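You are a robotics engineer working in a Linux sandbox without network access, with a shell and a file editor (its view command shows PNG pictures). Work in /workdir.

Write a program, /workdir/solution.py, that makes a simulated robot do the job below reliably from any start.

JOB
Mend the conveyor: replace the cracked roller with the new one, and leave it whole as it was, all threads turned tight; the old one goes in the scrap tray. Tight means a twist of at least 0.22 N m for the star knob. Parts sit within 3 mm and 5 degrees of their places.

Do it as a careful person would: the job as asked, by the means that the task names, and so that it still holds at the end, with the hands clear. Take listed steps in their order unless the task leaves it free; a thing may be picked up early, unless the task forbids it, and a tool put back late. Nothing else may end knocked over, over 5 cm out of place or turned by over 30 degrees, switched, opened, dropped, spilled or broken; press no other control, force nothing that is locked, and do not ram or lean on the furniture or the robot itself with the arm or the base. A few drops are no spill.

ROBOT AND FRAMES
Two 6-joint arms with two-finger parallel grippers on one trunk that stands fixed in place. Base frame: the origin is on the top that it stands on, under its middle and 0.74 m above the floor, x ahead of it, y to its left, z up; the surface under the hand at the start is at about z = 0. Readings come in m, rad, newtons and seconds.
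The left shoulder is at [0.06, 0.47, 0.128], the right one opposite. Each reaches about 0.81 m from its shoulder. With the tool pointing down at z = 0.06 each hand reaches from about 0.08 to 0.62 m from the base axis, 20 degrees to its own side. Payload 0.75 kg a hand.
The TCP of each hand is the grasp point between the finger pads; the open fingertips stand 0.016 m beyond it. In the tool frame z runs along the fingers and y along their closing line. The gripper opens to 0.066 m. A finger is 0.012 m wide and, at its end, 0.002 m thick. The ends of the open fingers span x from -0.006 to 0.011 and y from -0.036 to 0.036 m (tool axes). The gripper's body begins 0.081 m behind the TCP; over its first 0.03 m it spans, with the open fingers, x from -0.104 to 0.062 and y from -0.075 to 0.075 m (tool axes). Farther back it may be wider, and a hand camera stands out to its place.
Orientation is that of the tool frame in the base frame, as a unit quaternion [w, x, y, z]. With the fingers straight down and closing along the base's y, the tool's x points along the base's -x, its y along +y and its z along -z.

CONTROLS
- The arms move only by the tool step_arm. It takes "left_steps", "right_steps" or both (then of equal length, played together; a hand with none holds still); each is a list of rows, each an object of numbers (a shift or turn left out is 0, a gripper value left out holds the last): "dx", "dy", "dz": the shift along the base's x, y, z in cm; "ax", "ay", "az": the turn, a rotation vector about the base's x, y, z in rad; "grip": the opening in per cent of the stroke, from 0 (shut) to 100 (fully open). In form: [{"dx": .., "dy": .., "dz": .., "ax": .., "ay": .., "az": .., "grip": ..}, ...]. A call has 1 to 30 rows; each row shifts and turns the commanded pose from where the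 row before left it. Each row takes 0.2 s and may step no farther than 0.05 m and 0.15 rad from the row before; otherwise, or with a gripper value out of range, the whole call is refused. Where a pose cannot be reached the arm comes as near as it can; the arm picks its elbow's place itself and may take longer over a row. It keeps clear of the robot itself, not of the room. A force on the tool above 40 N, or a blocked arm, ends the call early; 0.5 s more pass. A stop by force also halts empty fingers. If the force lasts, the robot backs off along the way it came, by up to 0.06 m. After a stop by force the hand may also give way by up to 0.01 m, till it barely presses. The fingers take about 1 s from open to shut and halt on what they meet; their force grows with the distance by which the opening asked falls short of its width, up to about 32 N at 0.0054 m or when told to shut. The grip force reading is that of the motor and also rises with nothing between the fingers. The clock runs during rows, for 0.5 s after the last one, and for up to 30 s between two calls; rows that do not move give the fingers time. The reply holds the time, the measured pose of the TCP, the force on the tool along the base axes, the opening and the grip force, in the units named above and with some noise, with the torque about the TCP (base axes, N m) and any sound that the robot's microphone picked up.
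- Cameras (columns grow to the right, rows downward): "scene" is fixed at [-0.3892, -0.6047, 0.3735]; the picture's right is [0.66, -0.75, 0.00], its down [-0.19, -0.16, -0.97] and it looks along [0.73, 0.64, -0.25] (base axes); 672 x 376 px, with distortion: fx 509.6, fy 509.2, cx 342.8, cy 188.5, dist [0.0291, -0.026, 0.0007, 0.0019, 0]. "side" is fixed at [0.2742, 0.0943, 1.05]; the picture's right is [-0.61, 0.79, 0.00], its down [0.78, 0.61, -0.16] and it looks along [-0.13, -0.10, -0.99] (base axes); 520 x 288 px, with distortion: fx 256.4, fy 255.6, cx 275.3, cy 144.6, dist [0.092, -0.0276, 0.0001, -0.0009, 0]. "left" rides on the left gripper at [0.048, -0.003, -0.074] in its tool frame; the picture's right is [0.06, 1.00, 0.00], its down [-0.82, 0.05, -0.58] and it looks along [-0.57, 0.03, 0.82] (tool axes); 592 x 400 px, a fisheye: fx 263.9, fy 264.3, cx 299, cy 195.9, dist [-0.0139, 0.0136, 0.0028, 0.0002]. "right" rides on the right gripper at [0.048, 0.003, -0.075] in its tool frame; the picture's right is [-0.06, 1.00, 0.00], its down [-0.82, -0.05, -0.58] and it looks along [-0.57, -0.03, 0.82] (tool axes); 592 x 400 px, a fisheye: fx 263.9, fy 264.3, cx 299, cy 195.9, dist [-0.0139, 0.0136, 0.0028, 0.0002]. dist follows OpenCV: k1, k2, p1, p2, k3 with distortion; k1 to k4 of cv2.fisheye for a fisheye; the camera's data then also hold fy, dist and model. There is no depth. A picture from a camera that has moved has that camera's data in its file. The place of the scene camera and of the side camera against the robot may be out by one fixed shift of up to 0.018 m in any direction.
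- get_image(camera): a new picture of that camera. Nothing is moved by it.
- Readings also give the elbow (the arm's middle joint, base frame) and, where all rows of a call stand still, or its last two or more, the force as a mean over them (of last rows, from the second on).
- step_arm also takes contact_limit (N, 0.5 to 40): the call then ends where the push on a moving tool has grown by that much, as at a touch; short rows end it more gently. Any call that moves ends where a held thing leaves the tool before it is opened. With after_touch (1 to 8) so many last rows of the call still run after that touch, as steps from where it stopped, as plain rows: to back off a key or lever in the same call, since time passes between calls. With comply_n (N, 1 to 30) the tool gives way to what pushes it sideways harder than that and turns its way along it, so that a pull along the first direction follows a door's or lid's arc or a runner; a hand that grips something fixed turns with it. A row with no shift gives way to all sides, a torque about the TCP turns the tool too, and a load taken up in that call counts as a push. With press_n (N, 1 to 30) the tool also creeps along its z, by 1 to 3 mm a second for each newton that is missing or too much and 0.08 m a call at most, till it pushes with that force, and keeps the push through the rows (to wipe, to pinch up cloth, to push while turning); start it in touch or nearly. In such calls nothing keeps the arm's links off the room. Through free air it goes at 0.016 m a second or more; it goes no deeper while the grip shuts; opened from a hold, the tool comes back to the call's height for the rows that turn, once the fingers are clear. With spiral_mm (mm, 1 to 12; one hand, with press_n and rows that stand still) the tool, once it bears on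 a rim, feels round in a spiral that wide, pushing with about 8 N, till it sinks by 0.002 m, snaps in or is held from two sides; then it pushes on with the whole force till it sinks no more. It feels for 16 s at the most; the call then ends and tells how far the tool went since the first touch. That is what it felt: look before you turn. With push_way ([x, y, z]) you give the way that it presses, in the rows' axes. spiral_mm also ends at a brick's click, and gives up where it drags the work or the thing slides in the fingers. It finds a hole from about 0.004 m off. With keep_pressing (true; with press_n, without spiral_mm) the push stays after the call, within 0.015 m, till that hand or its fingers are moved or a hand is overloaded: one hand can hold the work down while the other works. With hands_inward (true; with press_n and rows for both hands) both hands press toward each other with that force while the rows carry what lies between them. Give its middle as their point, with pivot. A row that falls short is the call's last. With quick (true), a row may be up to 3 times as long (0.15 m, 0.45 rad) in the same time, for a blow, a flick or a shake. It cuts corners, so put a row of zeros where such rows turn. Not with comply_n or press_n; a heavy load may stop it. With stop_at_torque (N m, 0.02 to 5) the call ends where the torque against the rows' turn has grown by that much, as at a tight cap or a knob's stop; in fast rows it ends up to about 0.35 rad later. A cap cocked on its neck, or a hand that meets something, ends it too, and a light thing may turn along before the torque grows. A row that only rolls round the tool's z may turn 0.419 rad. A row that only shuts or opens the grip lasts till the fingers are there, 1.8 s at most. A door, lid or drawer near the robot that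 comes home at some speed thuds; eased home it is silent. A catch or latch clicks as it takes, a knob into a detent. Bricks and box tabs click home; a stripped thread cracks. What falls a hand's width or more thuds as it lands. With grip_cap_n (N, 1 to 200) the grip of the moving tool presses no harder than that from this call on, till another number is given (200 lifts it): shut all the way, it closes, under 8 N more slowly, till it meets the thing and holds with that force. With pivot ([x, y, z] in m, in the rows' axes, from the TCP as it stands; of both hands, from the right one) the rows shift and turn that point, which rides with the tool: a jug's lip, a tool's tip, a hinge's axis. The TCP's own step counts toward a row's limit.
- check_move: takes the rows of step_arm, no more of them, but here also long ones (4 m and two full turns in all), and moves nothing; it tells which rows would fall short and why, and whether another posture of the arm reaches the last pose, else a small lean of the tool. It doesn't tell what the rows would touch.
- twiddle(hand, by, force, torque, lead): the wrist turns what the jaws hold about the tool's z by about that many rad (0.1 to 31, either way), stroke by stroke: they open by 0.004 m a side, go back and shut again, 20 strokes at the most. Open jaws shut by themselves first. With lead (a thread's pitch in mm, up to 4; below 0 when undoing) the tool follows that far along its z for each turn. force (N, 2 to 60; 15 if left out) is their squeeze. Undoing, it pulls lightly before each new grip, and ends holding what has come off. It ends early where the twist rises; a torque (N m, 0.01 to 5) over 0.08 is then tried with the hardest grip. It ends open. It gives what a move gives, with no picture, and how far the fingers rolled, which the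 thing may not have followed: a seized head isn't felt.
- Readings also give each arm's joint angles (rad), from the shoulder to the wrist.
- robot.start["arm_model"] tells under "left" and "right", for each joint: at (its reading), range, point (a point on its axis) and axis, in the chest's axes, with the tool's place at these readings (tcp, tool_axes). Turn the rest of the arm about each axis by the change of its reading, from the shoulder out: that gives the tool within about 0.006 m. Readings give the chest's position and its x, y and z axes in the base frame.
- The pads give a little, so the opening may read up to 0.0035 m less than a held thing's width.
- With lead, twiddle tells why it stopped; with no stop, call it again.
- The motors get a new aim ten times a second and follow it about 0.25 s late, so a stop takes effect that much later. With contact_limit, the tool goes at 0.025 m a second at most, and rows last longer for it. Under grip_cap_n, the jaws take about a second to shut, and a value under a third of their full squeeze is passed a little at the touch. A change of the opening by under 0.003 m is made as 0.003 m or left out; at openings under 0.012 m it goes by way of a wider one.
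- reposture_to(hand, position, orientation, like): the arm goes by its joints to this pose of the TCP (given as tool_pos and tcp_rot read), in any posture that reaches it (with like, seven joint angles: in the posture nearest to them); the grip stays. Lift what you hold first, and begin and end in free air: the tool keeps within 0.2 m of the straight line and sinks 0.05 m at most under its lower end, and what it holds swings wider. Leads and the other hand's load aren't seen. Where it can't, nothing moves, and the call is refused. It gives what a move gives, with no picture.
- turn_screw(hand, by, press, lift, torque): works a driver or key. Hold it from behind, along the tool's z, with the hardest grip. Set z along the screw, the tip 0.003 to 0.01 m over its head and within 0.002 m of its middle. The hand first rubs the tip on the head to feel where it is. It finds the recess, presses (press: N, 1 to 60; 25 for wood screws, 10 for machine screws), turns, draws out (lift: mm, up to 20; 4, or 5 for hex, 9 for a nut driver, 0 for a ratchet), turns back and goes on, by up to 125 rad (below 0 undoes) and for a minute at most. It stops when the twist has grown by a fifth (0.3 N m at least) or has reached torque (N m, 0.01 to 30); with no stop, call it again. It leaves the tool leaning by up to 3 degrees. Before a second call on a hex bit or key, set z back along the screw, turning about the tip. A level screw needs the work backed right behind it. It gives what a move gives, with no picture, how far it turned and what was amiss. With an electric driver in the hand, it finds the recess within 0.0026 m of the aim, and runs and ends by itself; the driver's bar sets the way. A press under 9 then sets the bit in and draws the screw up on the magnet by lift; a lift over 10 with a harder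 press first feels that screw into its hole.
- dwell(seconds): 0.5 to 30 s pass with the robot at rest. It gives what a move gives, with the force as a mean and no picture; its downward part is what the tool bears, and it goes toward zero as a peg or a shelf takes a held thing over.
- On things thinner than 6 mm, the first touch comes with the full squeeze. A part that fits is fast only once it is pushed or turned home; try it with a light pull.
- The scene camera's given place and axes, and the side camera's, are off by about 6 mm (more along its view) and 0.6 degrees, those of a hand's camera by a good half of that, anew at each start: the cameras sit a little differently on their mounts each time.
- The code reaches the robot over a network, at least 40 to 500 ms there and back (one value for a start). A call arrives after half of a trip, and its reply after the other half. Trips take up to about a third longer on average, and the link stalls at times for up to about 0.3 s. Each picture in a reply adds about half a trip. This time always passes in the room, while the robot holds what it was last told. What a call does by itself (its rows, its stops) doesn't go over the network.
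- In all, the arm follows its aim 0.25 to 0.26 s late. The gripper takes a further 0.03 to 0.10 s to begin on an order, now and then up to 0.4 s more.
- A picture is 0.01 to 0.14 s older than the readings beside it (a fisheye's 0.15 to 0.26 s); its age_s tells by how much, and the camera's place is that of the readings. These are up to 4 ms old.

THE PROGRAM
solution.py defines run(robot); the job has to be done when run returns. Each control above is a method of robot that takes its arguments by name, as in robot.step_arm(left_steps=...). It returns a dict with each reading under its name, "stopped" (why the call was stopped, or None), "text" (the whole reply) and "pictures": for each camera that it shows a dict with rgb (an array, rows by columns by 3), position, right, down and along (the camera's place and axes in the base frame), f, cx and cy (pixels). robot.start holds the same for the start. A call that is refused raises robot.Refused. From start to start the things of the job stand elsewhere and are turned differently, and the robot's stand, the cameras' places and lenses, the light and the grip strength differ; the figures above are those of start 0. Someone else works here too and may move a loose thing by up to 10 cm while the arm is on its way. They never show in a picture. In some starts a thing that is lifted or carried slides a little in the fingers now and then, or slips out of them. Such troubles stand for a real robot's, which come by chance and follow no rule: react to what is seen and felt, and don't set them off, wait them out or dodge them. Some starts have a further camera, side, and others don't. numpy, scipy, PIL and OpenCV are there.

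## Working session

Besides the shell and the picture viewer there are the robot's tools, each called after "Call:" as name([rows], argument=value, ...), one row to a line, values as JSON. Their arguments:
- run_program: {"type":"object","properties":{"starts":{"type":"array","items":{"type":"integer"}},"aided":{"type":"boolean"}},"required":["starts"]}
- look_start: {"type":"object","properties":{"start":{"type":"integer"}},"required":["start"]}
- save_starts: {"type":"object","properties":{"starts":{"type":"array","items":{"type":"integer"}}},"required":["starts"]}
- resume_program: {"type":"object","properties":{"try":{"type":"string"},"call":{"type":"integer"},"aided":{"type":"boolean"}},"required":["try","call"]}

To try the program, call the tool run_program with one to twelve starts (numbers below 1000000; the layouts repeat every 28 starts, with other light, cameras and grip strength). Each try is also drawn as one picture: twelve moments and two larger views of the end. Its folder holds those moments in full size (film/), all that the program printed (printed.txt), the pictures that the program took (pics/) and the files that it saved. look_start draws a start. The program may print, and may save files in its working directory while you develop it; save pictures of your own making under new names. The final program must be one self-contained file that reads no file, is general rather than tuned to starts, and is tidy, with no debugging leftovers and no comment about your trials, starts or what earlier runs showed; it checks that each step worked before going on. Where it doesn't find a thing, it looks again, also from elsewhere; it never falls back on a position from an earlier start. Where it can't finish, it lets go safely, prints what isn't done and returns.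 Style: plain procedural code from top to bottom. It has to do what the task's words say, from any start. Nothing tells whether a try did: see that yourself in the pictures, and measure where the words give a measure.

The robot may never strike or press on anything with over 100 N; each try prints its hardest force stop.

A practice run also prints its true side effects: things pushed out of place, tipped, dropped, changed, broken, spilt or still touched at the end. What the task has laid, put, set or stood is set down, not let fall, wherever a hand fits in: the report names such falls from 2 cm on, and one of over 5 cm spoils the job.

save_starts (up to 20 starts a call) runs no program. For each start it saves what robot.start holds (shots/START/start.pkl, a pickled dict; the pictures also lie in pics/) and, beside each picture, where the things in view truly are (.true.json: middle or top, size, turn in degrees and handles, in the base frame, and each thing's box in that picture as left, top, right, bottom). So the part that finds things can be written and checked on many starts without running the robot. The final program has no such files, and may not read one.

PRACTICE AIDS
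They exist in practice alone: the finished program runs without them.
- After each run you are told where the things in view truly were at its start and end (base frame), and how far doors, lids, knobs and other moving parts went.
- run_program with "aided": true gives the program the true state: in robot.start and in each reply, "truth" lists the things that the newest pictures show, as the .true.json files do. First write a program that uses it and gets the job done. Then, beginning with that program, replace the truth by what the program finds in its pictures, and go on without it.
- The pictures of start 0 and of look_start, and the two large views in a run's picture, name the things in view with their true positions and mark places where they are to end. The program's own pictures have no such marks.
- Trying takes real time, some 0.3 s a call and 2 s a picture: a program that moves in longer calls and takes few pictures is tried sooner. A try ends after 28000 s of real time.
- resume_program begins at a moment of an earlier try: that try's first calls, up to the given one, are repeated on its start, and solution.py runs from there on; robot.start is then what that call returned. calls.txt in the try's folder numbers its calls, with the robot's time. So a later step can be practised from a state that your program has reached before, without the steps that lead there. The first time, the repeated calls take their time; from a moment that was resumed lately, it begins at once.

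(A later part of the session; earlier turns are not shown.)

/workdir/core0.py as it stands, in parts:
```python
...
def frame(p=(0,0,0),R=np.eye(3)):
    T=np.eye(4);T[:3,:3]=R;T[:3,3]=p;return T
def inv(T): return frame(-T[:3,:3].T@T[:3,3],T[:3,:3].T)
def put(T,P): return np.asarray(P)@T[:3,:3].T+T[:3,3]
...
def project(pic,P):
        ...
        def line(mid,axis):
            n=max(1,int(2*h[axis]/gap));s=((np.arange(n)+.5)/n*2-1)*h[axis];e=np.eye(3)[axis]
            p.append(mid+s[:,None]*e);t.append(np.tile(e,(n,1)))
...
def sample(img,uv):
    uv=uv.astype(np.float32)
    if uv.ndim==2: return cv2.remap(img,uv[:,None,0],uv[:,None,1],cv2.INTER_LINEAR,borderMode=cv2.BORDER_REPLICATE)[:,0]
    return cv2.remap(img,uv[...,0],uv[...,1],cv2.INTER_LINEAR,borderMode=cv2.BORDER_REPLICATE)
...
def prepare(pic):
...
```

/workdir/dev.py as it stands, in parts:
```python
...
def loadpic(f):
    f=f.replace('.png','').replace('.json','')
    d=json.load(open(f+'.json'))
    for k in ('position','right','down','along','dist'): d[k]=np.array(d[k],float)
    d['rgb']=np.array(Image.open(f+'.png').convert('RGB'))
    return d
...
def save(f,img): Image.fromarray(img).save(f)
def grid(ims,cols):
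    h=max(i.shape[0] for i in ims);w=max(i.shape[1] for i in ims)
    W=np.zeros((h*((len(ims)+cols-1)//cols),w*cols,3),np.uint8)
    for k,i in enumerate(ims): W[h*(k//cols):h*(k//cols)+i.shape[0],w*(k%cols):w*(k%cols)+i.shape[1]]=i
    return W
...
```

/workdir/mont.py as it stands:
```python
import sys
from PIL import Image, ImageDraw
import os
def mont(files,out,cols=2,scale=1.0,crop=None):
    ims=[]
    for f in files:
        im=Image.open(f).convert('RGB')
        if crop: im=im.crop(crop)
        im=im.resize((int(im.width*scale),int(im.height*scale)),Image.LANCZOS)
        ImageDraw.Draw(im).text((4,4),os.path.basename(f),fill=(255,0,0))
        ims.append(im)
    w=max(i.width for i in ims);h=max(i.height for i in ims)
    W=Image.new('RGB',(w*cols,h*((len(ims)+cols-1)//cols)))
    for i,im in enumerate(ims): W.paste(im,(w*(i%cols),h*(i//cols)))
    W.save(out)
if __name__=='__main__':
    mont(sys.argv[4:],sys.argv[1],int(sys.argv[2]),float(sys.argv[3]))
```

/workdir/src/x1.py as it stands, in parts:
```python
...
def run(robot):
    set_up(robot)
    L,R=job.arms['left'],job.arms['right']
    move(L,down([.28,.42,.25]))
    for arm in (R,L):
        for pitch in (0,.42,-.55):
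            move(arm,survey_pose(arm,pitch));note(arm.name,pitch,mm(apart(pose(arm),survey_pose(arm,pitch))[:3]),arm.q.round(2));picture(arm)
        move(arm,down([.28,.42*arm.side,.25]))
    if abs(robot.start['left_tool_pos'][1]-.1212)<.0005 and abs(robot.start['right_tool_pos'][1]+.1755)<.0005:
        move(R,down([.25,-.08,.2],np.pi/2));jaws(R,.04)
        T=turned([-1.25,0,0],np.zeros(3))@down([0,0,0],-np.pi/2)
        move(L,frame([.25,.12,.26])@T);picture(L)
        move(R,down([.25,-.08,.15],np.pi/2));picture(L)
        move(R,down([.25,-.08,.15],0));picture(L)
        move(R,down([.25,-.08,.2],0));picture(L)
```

Call:
run_program(starts=[0,1,2,3,5,7,11,12,15,16,21,26], aided=true)

```text
start 0: the program ran to its end; ended at 35 s after 25 calls; force stops 0; side effects: none; picture: runs/016_start0/film.png
truly, at the start (base frame, m): yellow roller middle [0.23, 0.07, 0.046], turned -90.0 degrees; yellow roller middle [0.23, 0.01, 0.046], turned -90.0 degrees; new roller middle [0.205, -0.339, 0.016], turned -60.0 degrees; yellow roller middle [0.23, -0.11, 0.046], turned -90.0 degrees; side guide middle [0.3, -0.02, 0.063], turned -90.0 degrees; side guide middle [0.16, -0.02, 0.063], turned 90.0 degrees; star knob middle [0.302, -0.021, 0.075], turned -90.0 degrees; star knob middle [0.158, -0.021, 0.075], turned -90.0 degrees; cracked roller middle [0.23, -0.05, 0.046], turned -90.0 degrees; scrap top [0.36, 0.293, 0.004], turned -60.0 degrees; scrap tray middle [0.36, 0.293, 0.018], turned -60.0 degrees; leaflet middle [0.523, -0.06, 0.133], turned -90.0 degrees
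truly, at the end (base frame, m): yellow roller middle [0.23, 0.07, 0.046], turned -90.0 degrees; yellow roller middle [0.23, 0.01, 0.046], turned -90.0 degrees; new roller middle [0.205, -0.339, 0.016], turned -60.0 degrees; yellow roller middle [0.23, -0.11, 0.046], turned -90.0 degrees; side guide middle [0.3, -0.02, 0.063], turned -90.0 degrees; side guide middle [0.16, -0.02, 0.063], turned 90.0 degrees; star knob middle [0.302, -0.021, 0.075], turned -90.0 degrees; star knob middle [0.158, -0.021, 0.075], turned -90.0 degrees; cracked roller middle [0.23, -0.05, 0.046], turned -90.0 degrees; scrap top [0.36, 0.293, 0.004], turned -60.0 degrees; leaflet middle [0.523, -0.06, 0.133], turned -90.0 degrees; scrap tray middle [0.36, 0.293, 0.018], turned -60.0 degrees
real 67 cpu 1 pics 10

start 1: the program ran to its end; ended at 21 s after 15 calls; force stops 0; side effects: none; picture: runs/016_start1/film.png
truly, at the start (base frame, m): yellow roller middle [0.28, -0.03, 0.046], turned -90.0 degrees; yellow roller middle [0.28, -0.09, 0.046], turned -90.0 degrees; new roller middle [0.416, -0.327, 0.016], turned -156.0 degrees; yellow roller middle [0.28, -0.21, 0.046], turned -90.0 degrees; side guide middle [0.35, -0.12, 0.063], turned -90.0 degrees; side guide middle [0.21, -0.12, 0.063], turned 90.0 degrees; star knob middle [0.352, -0.121, 0.075], turned -90.0 degrees; star knob middle [0.208, -0.121, 0.075], turned -90.0 degrees; cracked roller middle [0.28, -0.15, 0.046], turned -90.0 degrees; scrap top [0.237, 0.168, 0.004], turned -59.0 degrees; scrap tray middle [0.237, 0.168, 0.018], turned -59.0 degrees; leaflet middle [0.601, -0.091, 0.133], turned -90.0 degrees
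truly, at the end (base frame, m): yellow roller middle [0.28, -0.03, 0.046], turned -90.0 degrees; yellow roller middle [0.28, -0.09, 0.046], turned -90.0 degrees; new roller middle [0.416, -0.327, 0.016], turned -156.0 degrees; yellow roller middle [0.28, -0.21, 0.046], turned -90.0 degrees; side guide middle [0.35, -0.12, 0.063], turned -90.0 degrees; side guide middle [0.21, -0.12, 0.063], turned 90.0 degrees; star knob middle [0.352, -0.121, 0.075], turned -90.0 degrees; star knob middle [0.208, -0.121, 0.075], turned -90.0 degrees; cracked roller middle [0.28, -0.15, 0.046], turned -90.0 degrees; scrap top [0.237, 0.168, 0.004], turned -59.0 degrees; scrap tray middle [0.237, 0.168, 0.018], turned -59.0 degrees
real 36 cpu 1 pics 6

start 2: the program ran to its end; ended at 20 s after 15 calls; force stops 0; side effects: none; picture: runs/016_start2/film.png
truly, at the start (base frame, m): yellow roller middle [0.23, -0.03, 0.046], turned -90.0 degrees; yellow roller middle [0.23, -0.09, 0.046], turned -90.0 degrees; new roller middle [0.373, -0.086, 0.016], turned -171.0 degrees; yellow roller middle [0.23, -0.21, 0.046], turned -90.0 degrees; side guide middle [0.3, -0.12, 0.063], turned -90.0 degrees; side guide middle [0.16, -0.12, 0.063], turned 90.0 degrees; star knob middle [0.302, -0.121, 0.075], turned -90.0 degrees; star knob middle [0.158, -0.121, 0.075], turned -90.0 degrees; cracked roller middle [0.23, -0.15, 0.046], turned -90.0 degrees; scrap top [0.228, 0.159, 0.004], turned -67.0 degrees; leaflet middle [0.535, -0.214, 0.133], turned -96.0 degrees; scrap tray middle [0.228, 0.159, 0.018], turned -67.0 degrees
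truly, at the end (base frame, m): yellow roller middle [0.23, -0.03, 0.046], turned -90.0 degrees; yellow roller middle [0.23, -0.09, 0.046], turned -90.0 degrees; new roller middle [0.373, -0.086, 0.016], turned -171.0 degrees; yellow roller middle [0.23, -0.21, 0.046], turned -90.0 degrees; side guide middle [0.3, -0.12, 0.063], turned -90.0 degrees; side guide middle [0.16, -0.12, 0.063], turned 90.0 degrees; star knob middle [0.302, -0.121, 0.075], turned -90.0 degrees; star knob middle [0.158, -0.121, 0.075], turned -90.0 degrees; cracked roller middle [0.23, -0.15, 0.046], turned -90.0 degrees; scrap top [0.228, 0.159, 0.004], turned -67.0 degrees; scrap tray middle [0.228, 0.159, 0.018], turned -67.0 degrees; leaflet middle [0.535, -0.214, 0.133], turned -96.0 degrees
real 34 cpu 1 pics 6

start 3: the program ran to its end; ended at 24 s after 15 calls; force stops 0; side effects: none; picture: runs/016_start3/film.png
truly, at the start (base frame, m): yellow roller middle [0.18, 0.02, 0.046], turned -90.0 degrees; yellow roller middle [0.18, -0.04, 0.046], turned -90.0 degrees; new roller middle [0.041, -0.256, 0.016], turned -71.0 degrees; yellow roller middle [0.18, -0.16, 0.046], turned -90.0 degrees; side guide middle [0.25, -0.07, 0.063], turned -90.0 degrees; side guide middle [0.11, -0.07, 0.063], turned 90.0 degrees; star knob middle [0.252, -0.071, 0.075], turned -90.0 degrees; star knob middle [0.108, -0.071, 0.075], turned -90.0 degrees; cracked roller middle [0.18, -0.1, 0.046], turned -90.0 degrees; scrap top [0.24, 0.195, 0.004], turned -70.0 degrees; leaflet middle [0.444, -0.15, 0.133], turned -104.0 degrees; scrap tray middle [0.24, 0.195, 0.018], turned -70.0 degrees
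truly, at the end (base frame, m): yellow roller middle [0.18, 0.02, 0.046], turned -90.0 degrees; yellow roller middle [0.18, -0.04, 0.046], turned -90.0 degrees; new roller middle [0.041, -0.256, 0.016], turned -71.0 degrees; yellow roller middle [0.18, -0.16, 0.046], turned -90.0 degrees; side guide middle [0.25, -0.07, 0.063], turned -90.0 degrees; side guide middle [0.11, -0.07, 0.063], turned 90.0 degrees; star knob middle [0.252, -0.071, 0.075], turned -90.0 degrees; star knob middle [0.108, -0.071, 0.075], turned -90.0 degrees; cracked roller middle [0.18, -0.1, 0.046], turned -90.0 degrees; scrap top [0.24, 0.195, 0.004], turned -70.0 degrees; scrap tray middle [0.24, 0.195, 0.018], turned -70.0 degrees; leaflet middle [0.444, -0.15, 0.133], turned -104.0 degrees
real 40 cpu 1 pics 6

start 5: the program ran to its end; ended at 19 s after 15 calls; force stops 0; side effects: none; picture: runs/016_start5/film.png
truly, at the start (base frame, m): yellow roller middle [0.18, -0.03, 0.046], turned -90.0 degrees; yellow roller middle [0.18, -0.09, 0.046], turned -90.0 degrees; new roller middle [0.201, -0.29, 0.016], turned -90.0 degrees; yellow roller middle [0.18, -0.21, 0.046], turned -90.0 degrees; side guide middle [0.25, -0.12, 0.063], turned -90.0 degrees; side guide middle [0.11, -0.12, 0.063], turned 90.0 degrees; star knob middle [0.252, -0.121, 0.075], turned -90.0 degrees; star knob middle [0.108, -0.121, 0.075], turned -90.0 degrees; cracked roller middle [0.18, -0.15, 0.046], turned -90.0 degrees; scrap top [0.242, 0.165, 0.004], turned -100.0 degrees; leaflet middle [0.43, -0.23, 0.133], turned -91.0 degrees; scrap tray middle [0.242, 0.165, 0.018], turned -100.0 degrees
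truly, at the end (base frame, m): yellow roller middle [0.18, -0.03, 0.046], turned -90.0 degrees; yellow roller middle [0.18, -0.09, 0.046], turned -90.0 degrees; new roller middle [0.201, -0.29, 0.016], turned -90.0 degrees; yellow roller middle [0.18, -0.21, 0.046], turned -90.0 degrees; side guide middle [0.25, -0.12, 0.063], turned -90.0 degrees; side guide middle [0.11, -0.12, 0.063], turned 90.0 degrees; star knob middle [0.252, -0.121, 0.075], turned -90.0 degrees; star knob middle [0.108, -0.121, 0.075], turned -90.0 degrees; cracked roller middle [0.18, -0.15, 0.046], turned -90.0 degrees; scrap top [0.242, 0.165, 0.004], turned -100.0 degrees; leaflet middle [0.43, -0.23, 0.133], turned -91.0 degrees; scrap tray middle [0.242, 0.165, 0.018], turned -100.0 degrees
real 32 cpu 1 pics 6

start 7: the program ran to its end; ended at 24 s after 15 calls; force stops 0; side effects: none; picture: runs/016_start7/film.png
truly, at the start (base frame, m): yellow roller middle [0.18, 0.17, 0.046], turned -90.0 degrees; yellow roller middle [0.18, 0.11, 0.046], turned -90.0 degrees; new roller middle [0.253, -0.111, 0.016], turned 78.0 degrees; yellow roller middle [0.18, -0.01, 0.046], turned -90.0 degrees; side guide middle [0.25, 0.08, 0.063], turned -90.0 degrees; side guide middle [0.11, 0.08, 0.063], turned 90.0 degrees; star knob middle [0.252, 0.079, 0.075], turned -90.0 degrees; star knob middle [0.108, 0.079, 0.075], turned -90.0 degrees; cracked roller middle [0.18, 0.05, 0.046], turned -90.0 degrees; scrap top [0.267, 0.385, 0.004], turned -113.0 degrees; scrap tray middle [0.267, 0.385, 0.018], turned -113.0 degrees
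truly, at the end (base frame, m): yellow roller middle [0.18, 0.17, 0.046], turned -90.0 degrees; yellow roller middle [0.18, 0.11, 0.046], turned -90.0 degrees; new roller middle [0.253, -0.111, 0.016], turned 78.0 degrees; yellow roller middle [0.18, -0.01, 0.046], turned -90.0 degrees; side guide middle [0.25, 0.08, 0.063], turned -90.0 degrees; side guide middle [0.11, 0.08, 0.063], turned 90.0 degrees; star knob middle [0.252, 0.079, 0.075], turned -90.0 degrees; star knob middle [0.108, 0.079, 0.075], turned -90.0 degrees; cracked roller middle [0.18, 0.05, 0.046], turned -90.0 degrees; scrap top [0.267, 0.385, 0.004], turned -113.0 degrees; scrap tray middle [0.267, 0.385, 0.018], turned -113.0 degrees
real 50 cpu 1 pics 6

start 11: the program ran to its end; ended at 22 s after 15 calls; force stops 0; side effects: none; picture: runs/016_start11/film.png
truly, at the start (base frame, m): yellow roller middle [0.18, 0.07, 0.046], turned -90.0 degrees; yellow roller middle [0.18, 0.01, 0.046], turned -90.0 degrees; new roller middle [0.302, -0.07, 0.016], turned 179.0 degrees; yellow roller middle [0.18, -0.11, 0.046], turned -90.0 degrees; side guide middle [0.25, -0.02, 0.063], turned -90.0 degrees; side guide middle [0.11, -0.02, 0.063], turned 90.0 degrees; star knob middle [0.252, -0.021, 0.075], turned -90.0 degrees; star knob middle [0.108, -0.021, 0.075], turned -90.0 degrees; cracked roller middle [0.18, -0.05, 0.046], turned -90.0 degrees; scrap top [0.268, 0.211, 0.004], turned -117.0 degrees; leaflet middle [0.446, -0.151, 0.133], turned -93.0 degrees; scrap tray middle [0.268, 0.211, 0.018], turned -117.0 degrees
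truly, at the end (base frame, m): yellow roller middle [0.18, 0.07, 0.046], turned -90.0 degrees; yellow roller middle [0.18, 0.01, 0.046], turned -90.0 degrees; new roller middle [0.302, -0.07, 0.016], turned 179.0 degrees; yellow roller middle [0.18, -0.11, 0.046], turned -90.0 degrees; side guide middle [0.25, -0.02, 0.063], turned -90.0 degrees; side guide middle [0.11, -0.02, 0.063], turned 90.0 degrees; star knob middle [0.252, -0.021, 0.075], turned -90.0 degrees; star knob middle [0.108, -0.021, 0.075], turned -90.0 degrees; cracked roller middle [0.18, -0.05, 0.046], turned -90.0 degrees; scrap top [0.268, 0.211, 0.004], turned -117.0 degrees; scrap tray middle [0.268, 0.211, 0.018], turned -117.0 degrees; leaflet middle [0.446, -0.151, 0.133], turned -93.0 degrees
real 43 cpu 1 pics 6

start 12: the program ran to its end; ended at 20 s after 15 calls; force stops 0; side effects: none; picture: runs/016_start12/film.png
truly, at the start (base frame, m): yellow roller middle [0.33, -0.03, 0.046], turned -90.0 degrees; yellow roller middle [0.33, -0.09, 0.046], turned -90.0 degrees; new roller middle [0.483, -0.194, 0.016], turned -3.0 degrees; yellow roller middle [0.33, -0.21, 0.046], turned -90.0 degrees; side guide middle [0.4, -0.12, 0.063], turned -90.0 degrees; side guide middle [0.26, -0.12, 0.063], turned 90.0 degrees; star knob middle [0.402, -0.121, 0.075], turned -90.0 degrees; star knob middle [0.258, -0.121, 0.075], turned -90.0 degrees; cracked roller middle [0.33, -0.15, 0.046], turned -90.0 degrees; scrap top [0.303, 0.165, 0.004], turned -80.0 degrees; scrap tray middle [0.303, 0.165, 0.018], turned -80.0 degrees; leaflet middle [0.632, -0.198, 0.133], turned -91.0 degrees
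truly, at the end (base frame, m): yellow roller middle [0.33, -0.03, 0.046], turned -90.0 degrees; yellow roller middle [0.33, -0.09, 0.046], turned -90.0 degrees; new roller middle [0.483, -0.194, 0.016], turned -3.0 degrees; yellow roller middle [0.33, -0.21, 0.046], turned -90.0 degrees; side guide middle [0.4, -0.12, 0.063], turned -90.0 degrees; side guide middle [0.26, -0.12, 0.063], turned 90.0 degrees; star knob middle [0.402, -0.121, 0.075], turned -90.0 degrees; star knob middle [0.258, -0.121, 0.075], turned -90.0 degrees; cracked roller middle [0.33, -0.15, 0.046], turned -90.0 degrees; scrap top [0.303, 0.165, 0.004], turned -80.0 degrees; scrap tray middle [0.303, 0.165, 0.018], turned -80.0 degrees; leaflet middle [0.632, -0.198, 0.133], turned -91.0 degrees
real 41 cpu 1 pics 6

start 15: the program ran to its end; ended at 23 s after 15 calls; force stops 0; side effects: none; picture: runs/016_start15/film.png
truly, at the start (base frame, m): yellow roller middle [0.28, 0.07, 0.046], turned -90.0 degrees; yellow roller middle [0.28, 0.01, 0.046], turned -90.0 degrees; new roller middle [0.251, -0.319, 0.016], turned 75.0 degrees; yellow roller middle [0.28, -0.11, 0.046], turned -90.0 degrees; side guide middle [0.35, -0.02, 0.063], turned -90.0 degrees; side guide middle [0.21, -0.02, 0.063], turned 90.0 degrees; star knob middle [0.352, -0.021, 0.075], turned -90.0 degrees; star knob middle [0.208, -0.021, 0.075], turned -90.0 degrees; cracked roller middle [0.28, -0.05, 0.046], turned -90.0 degrees; scrap top [0.31, 0.311, 0.004], turned -56.0 degrees; leaflet middle [0.547, -0.048, 0.133], turned -91.0 degrees; scrap tray middle [0.31, 0.311, 0.018], turned -56.0 degrees
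truly, at the end (base frame, m): yellow roller middle [0.28, 0.07, 0.046], turned -90.0 degrees; yellow roller middle [0.28, 0.01, 0.046], turned -90.0 degrees; new roller middle [0.251, -0.319, 0.016], turned 75.0 degrees; yellow roller middle [0.28, -0.11, 0.046], turned -90.0 degrees; side guide middle [0.35, -0.02, 0.063], turned -90.0 degrees; side guide middle [0.21, -0.02, 0.063], turned 90.0 degrees; star knob middle [0.352, -0.021, 0.075], turned -90.0 degrees; star knob middle [0.208, -0.021, 0.075], turned -90.0 degrees; cracked roller middle [0.28, -0.05, 0.046], turned -90.0 degrees; scrap top [0.31, 0.311, 0.004], turned -56.0 degrees; scrap tray middle [0.31, 0.311, 0.018], turned -56.0 degrees
real 44 cpu 1 pics 6

start 16: the program ran to its end; ended at 25 s after 15 calls; force stops 0; side effects: none; picture: runs/016_start16/film.png
truly, at the start (base frame, m): yellow roller middle [0.18, 0.02, 0.046], turned -90.0 degrees; yellow roller middle [0.18, -0.04, 0.046], turned -90.0 degrees; new roller middle [0.21, -0.415, 0.016], turned -120.0 degrees; yellow roller middle [0.18, -0.16, 0.046], turned -90.0 degrees; side guide middle [0.25, -0.07, 0.063], turned -90.0 degrees; side guide middle [0.11, -0.07, 0.063], turned 90.0 degrees; star knob middle [0.252, -0.071, 0.075], turned -90.0 degrees; star knob middle [0.108, -0.071, 0.075], turned -90.0 degrees; cracked roller middle [0.18, -0.1, 0.046], turned -90.0 degrees; scrap top [0.168, 0.19, 0.004], turned -91.0 degrees; leaflet middle [0.452, -0.081, 0.133], turned -88.0 degrees; scrap tray middle [0.168, 0.19, 0.018], turned -91.0 degrees
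truly, at the end (base frame, m): yellow roller middle [0.18, 0.02, 0.046], turned -90.0 degrees; yellow roller middle [0.18, -0.04, 0.046], turned -90.0 degrees; new roller middle [0.21, -0.415, 0.016], turned -120.0 degrees; yellow roller middle [0.18, -0.16, 0.046], turned -90.0 degrees; side guide middle [0.25, -0.07, 0.063], turned -90.0 degrees; side guide middle [0.11, -0.07, 0.063], turned 90.0 degrees; star knob middle [0.252, -0.071, 0.075], turned -90.0 degrees; star knob middle [0.108, -0.071, 0.075], turned -90.0 degrees; cracked roller middle [0.18, -0.1, 0.046], turned -90.0 degrees; scrap top [0.168, 0.19, 0.004], turned -91.0 degrees; scrap tray middle [0.168, 0.19, 0.018], turned -91.0 degrees; leaflet middle [0.452, -0.081, 0.133], turned -88.0 degrees
real 50 cpu 1 pics 6

start 21: the program ran to its end; ended at 19 s after 15 calls; force stops 0; side effects: none; picture: runs/016_start21/film.png
truly, at the start (base frame, m): yellow roller middle [0.18, -0.03, 0.046], turned -90.0 degrees; yellow roller middle [0.18, -0.09, 0.046], turned -90.0 degrees; new roller middle [0.132, -0.273, 0.016], turned -107.0 degrees; yellow roller middle [0.18, -0.21, 0.046], turned -90.0 degrees; side guide middle [0.25, -0.12, 0.063], turned -90.0 degrees; side guide middle [0.11, -0.12, 0.063], turned 90.0 degrees; star knob middle [0.252, -0.121, 0.075], turned -90.0 degrees; star knob middle [0.108, -0.121, 0.075], turned -90.0 degrees; cracked roller middle [0.18, -0.15, 0.046], turned -90.0 degrees; scrap top [0.269, 0.1, 0.004], turned -93.0 degrees; leaflet middle [0.471, -0.157, 0.133], turned -94.0 degrees
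truly, at the end (base frame, m): yellow roller middle [0.18, -0.03, 0.046], turned -90.0 degrees; yellow roller middle [0.18, -0.09, 0.046], turned -90.0 degrees; new roller middle [0.132, -0.273, 0.016], turned -107.0 degrees; yellow roller middle [0.18, -0.21, 0.046], turned -90.0 degrees; side guide middle [0.25, -0.12, 0.063], turned -90.0 degrees; side guide middle [0.11, -0.12, 0.063], turned 90.0 degrees; star knob middle [0.252, -0.121, 0.075], turned -90.0 degrees; star knob middle [0.108, -0.121, 0.075], turned -90.0 degrees; cracked roller middle [0.18, -0.15, 0.046], turned -90.0 degrees; scrap top [0.269, 0.1, 0.004], turned -93.0 degrees; leaflet middle [0.471, -0.157, 0.133], turned -94.0 degrees; scrap tray middle [0.269, 0.1, 0.018], turned -93.0 degrees
real 41 cpu 1 pics 6

start 26: the program ran to its end; ended at 21 s after 15 calls; force stops 0; side effects: none; picture: runs/016_start26/film.png
truly, at the start (base frame, m): yellow roller middle [0.33, 0.17, 0.046], turned -90.0 degrees; yellow roller middle [0.33, 0.11, 0.046], turned -90.0 degrees; new roller middle [0.387, -0.23, 0.016], turned 39.0 degrees; yellow roller middle [0.33, -0.01, 0.046], turned -90.0 degrees; side guide middle [0.4, 0.08, 0.063], turned -90.0 degrees; side guide middle [0.26, 0.08, 0.063], turned 90.0 degrees; star knob middle [0.402, 0.079, 0.075], turned -90.0 degrees; star knob middle [0.258, 0.079, 0.075], turned -90.0 degrees; cracked roller middle [0.33, 0.05, 0.046], turned -90.0 degrees; scrap top [0.388, 0.409, 0.004], turned -120.0 degrees; leaflet middle [0.566, -0.07, 0.133], turned -88.0 degrees; scrap tray middle [0.388, 0.409, 0.018], turned -120.0 degrees
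truly, at the end (base frame, m): yellow roller middle [0.33, 0.17, 0.046], turned -90.0 degrees; yellow roller middle [0.33, 0.11, 0.046], turned -90.0 degrees; new roller middle [0.387, -0.23, 0.016], turned 39.0 degrees; yellow roller middle [0.33, -0.01, 0.046], turned -90.0 degrees; side guide middle [0.4, 0.08, 0.063], turned -90.0 degrees; side guide middle [0.26, 0.08, 0.063], turned 90.0 degrees; star knob middle [0.402, 0.079, 0.075], turned -90.0 degrees; star knob middle [0.258, 0.079, 0.075], turned -90.0 degrees; cracked roller middle [0.33, 0.05, 0.046], turned -90.0 degrees; scrap top [0.388, 0.409, 0.004], turned -120.0 degrees; scrap tray middle [0.388, 0.409, 0.018], turned -120.0 degrees
real 46 cpu 1 pics 6
```

```bash
cd /workdir && cat runs/016_start0/o.txt; grep -h STOP runs/016_*/o.txt; grep -h mount runs/016_*/o.txt | awk '{print $NF}' | xargs; F=""; for s in 3 12 15; do F="$F $(ls runs/016_start$s/pics/*.png | grep -v /000_)"; done; python3 mont.py v/a.png 6 0.55 $F; python3 mont.py v/b.png 2 1.3 $(ls runs/016_start0/pics/*left.png | tail -4)
```

```text
0 0.0 mount left [51.3, -3.7, -83.2] 0.9827586206896551
0 0.0 mount right [43.4, 2.4, -67.4] 0.9827586206896551
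2 4.2 right 0 [0.2, -0.4, -1.5] [ 1.05 -0.13  1.43 -0.    1.84  1.05]
4 5.9 right 0.42 [-0.7, -1.1, -1.1] [ 1.23 -0.2   1.49 -0.4   1.7   1.13]
6 8.4 right -0.55 [0.5, 0.0, 1.1] [ 0.89 -0.04  1.48  0.47  2.03  1.05]
9 13.1 left 0 [2.7, 3.6, 1.9] [ 1.04 -0.13  1.49 -0.    1.78  1.04]
11 14.8 left 0.42 [-0.5, 0.7, -2.2] [ 1.18 -0.21  1.52 -0.39  1.64  1.11]
13 17.3 left -0.55 [-1.2, 0.5, -0.0] [ 0.89 -0.05  1.55  0.46  1.97  1.02]
0.9827586206896551 0.9827586206896551 0.9137931034482759 0.9655172413793104 0.9655172413793104 1.0 0.9827586206896551 0.9827586206896551 1.0 0.9827586206896551 0.9655172413793104 0.9137931034482759 1.0 0.9827586206896551 1.0 0.9137931034482759 0.9482758620689655 0.9137931034482759 0.9655172413793104 0.9137931034482759 1.0 0.9655172413793104 0.9827586206896551 0.8620689655172413
```

View /workdir/v/a.png

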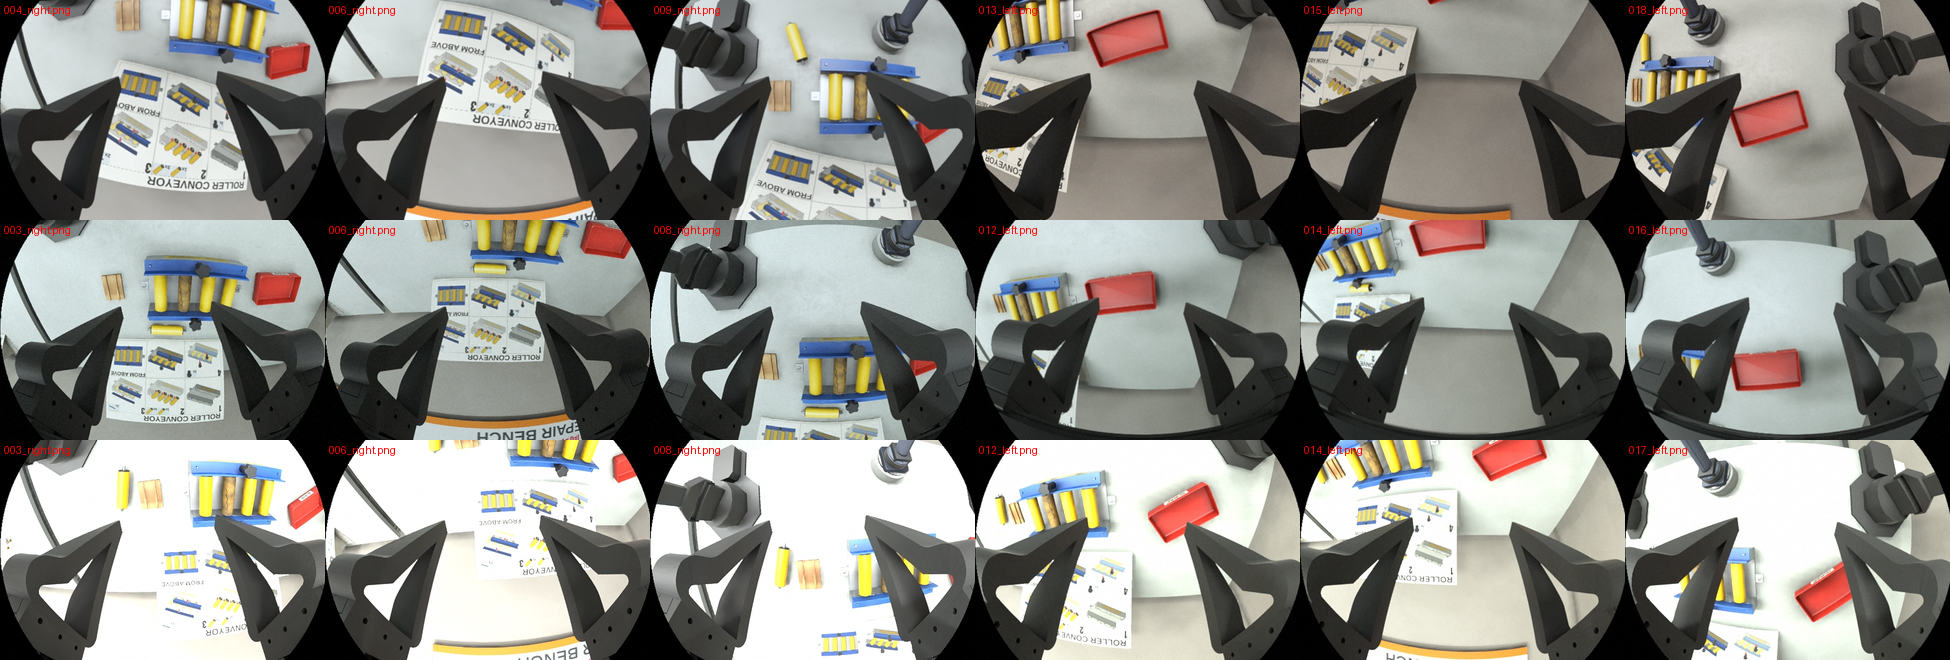

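View /workdir/v/b.png

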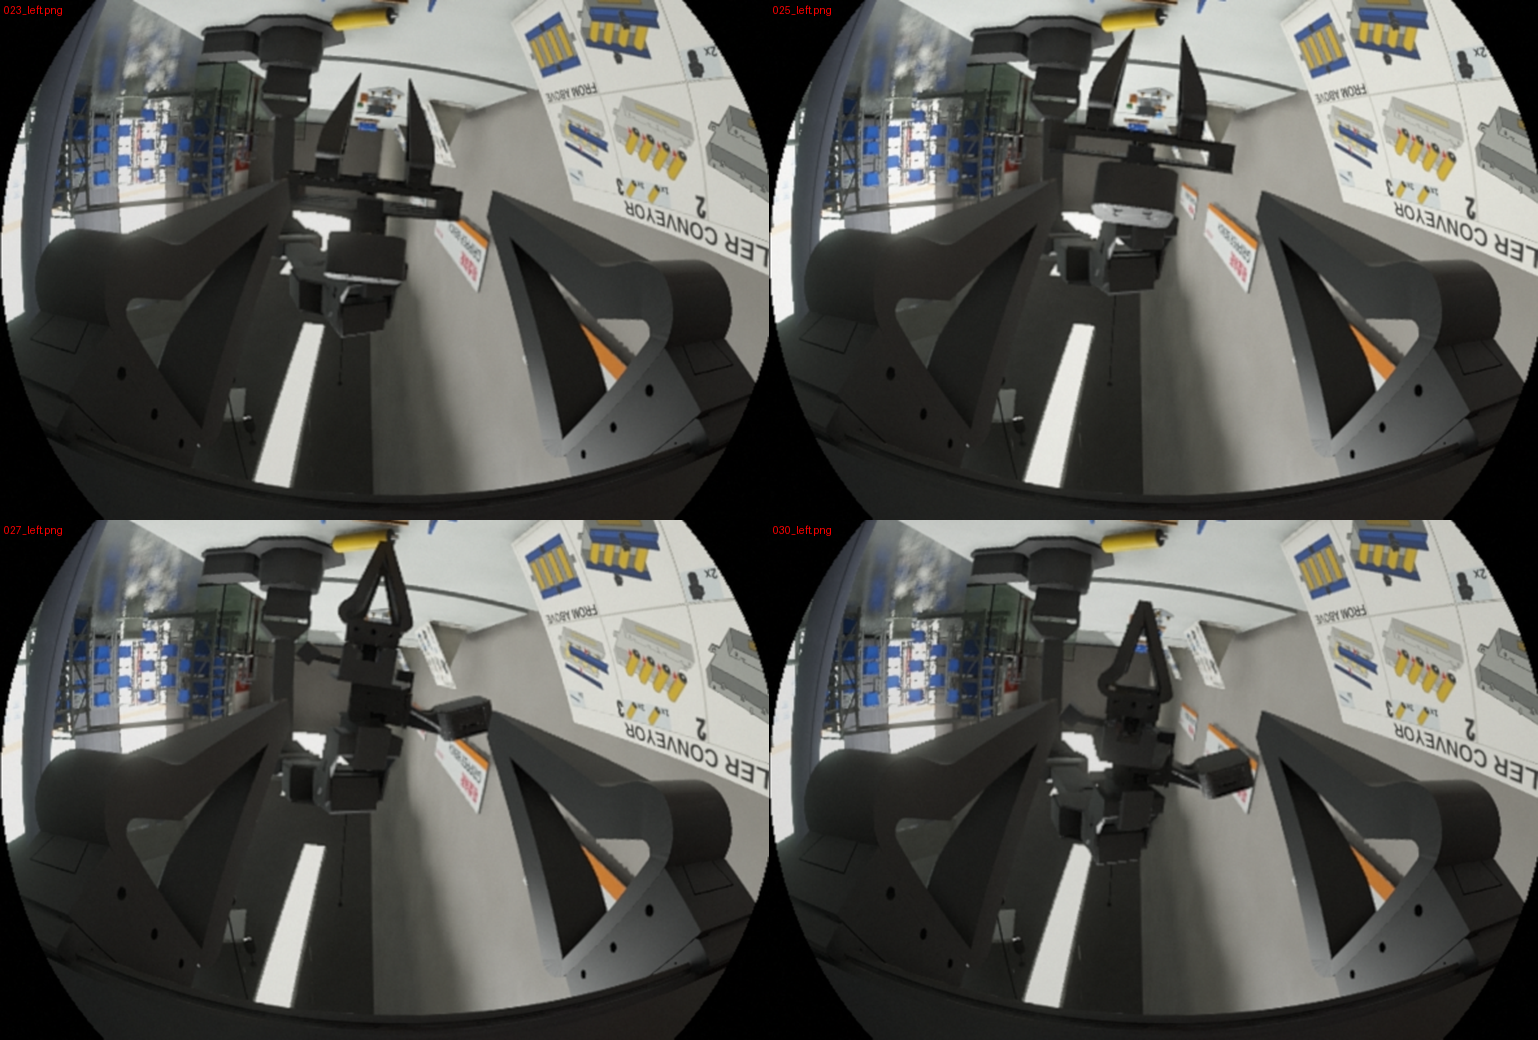

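```bash
cd /workdir && cat > off.py <<'EOF'
"""offline access to the pictures that a run kept"""
import pickle,dev,numpy as np
from PIL import Image
for _f in ('p1','p2','p3'): exec(open(f'/workdir/src/{_f}.py').read())
def mm(v): return np.round(np.array(v)*1000,1).tolist()
def deg(v): return np.round(np.degrees(v),1).tolist()
def rec(run): return pickle.load(open(f'/workdir/runs/{run}/rec.pkl','rb'))
def kpic(d,k):
    K=d['kept'][k];r=d['calls'][K['call']-1][2]
    pic=prepare(dict(r['pictures'][K['hand']],rgb=np.array(Image.open(K['file']).convert('RGB'))),K['mount'],K['gap'])
    pic['frame']=K['frame'];pic['K']=K;pic['truth']=r.get('truth');return pic
def draw(pic,s=1):
    im=pic['rgb'].copy();m=pic['sight']==0;im[m]=im[m]//2+np.array([0,40,0],np.uint8)
    im=cv2.resize(im,None,fx=s,fy=s,interpolation=cv2.INTER_CUBIC)
    D=pic.get('debug')
    if D:
        for a,g in zip(D['uv'],D['met']): cv2.circle(im,tuple(np.round((a+.5)*s-.5).astype(int)),1,(0,255,0) if g else (255,0,0),-1)
    return im
EOF
python3 - <<'EOF'
exec(open('off.py').read())
d=rec('016_start0');ims=[]
for k,ax in ((7,1),(9,0)):
    pic=kpic(d,k);r=d['calls'][pic['K']['call']-2][2];w,x,y,z=r['right_tcp_rot']
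    T=frame(r['right_tool_pos'],Rotation.from_quat([x,y,z,w]).as_matrix());s=3000
    Z,U=np.meshgrid(np.arange(-.2,.06,1/s),np.arange(-.15,.15,1/s),indexing='ij');P=np.zeros(Z.shape+(3,));P[...,2]=Z;P[...,ax]=U
    im=dev.gam(sample(pic['rgb'],project(pic,put(inv(pic['frame'])@T,P))),.7).copy()
    for v in np.arange(-.2,.06,.02): cv2.line(im,(0,int((v+.2)*s)),(900,int((v+.2)*s)),(255,0,0),1);cv2.putText(im,'%d'%round(v*1000),(2,int((v+.2)*s)-2),0,.4,(255,255,0),1)
    for v in np.arange(-.14,.15,.02): cv2.line(im,(int((v+.15)*s),0),(int((v+.15)*s),780),(255,0,0),1);cv2.putText(im,'%d'%round(v*1000),(int((v+.15)*s),12),0,.4,(255,255,0),1)
    ims.append(im)
dev.save('v/a.png',dev.grid(ims,2))
import core0
ims=[]
for n in (0,4,8):
  pic=core0.prepare(dev.loadpic(f'shots/{n}/pics/000_scene.png'));s=1200
  Z,X=np.meshgrid(np.arange(.45,-.02,-1/s),np.arange(-.25,.12,1/s),indexing='ij');P=np.stack([X,0*X,Z],-1)
  im=core0.sample(pic['rgb'],core0.project(pic,put(inv(pic['T']),P))).copy()
  for v in np.arange(0,.45,.05): cv2.line(im,(0,int((.45-v)*s)),(900,int((.45-v)*s)),(255,0,0),1);cv2.putText(im,'%d'%round(v*1000),(2,int((.45-v)*s)-2),0,.4,(255,255,0),1)
  for v in np.arange(-.2,.12,.05): cv2.line(im,(int((v+.25)*s),0),(int((v+.25)*s),780),(255,0,0),1);cv2.putText(im,'%d'%round(v*1000),(int((v+.25)*s),12),0,.4,(255,255,0),1)
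  ims.append(im)
dev.save('v/b.png',dev.grid(ims,3))
EOF
```

```text
(no output)
```

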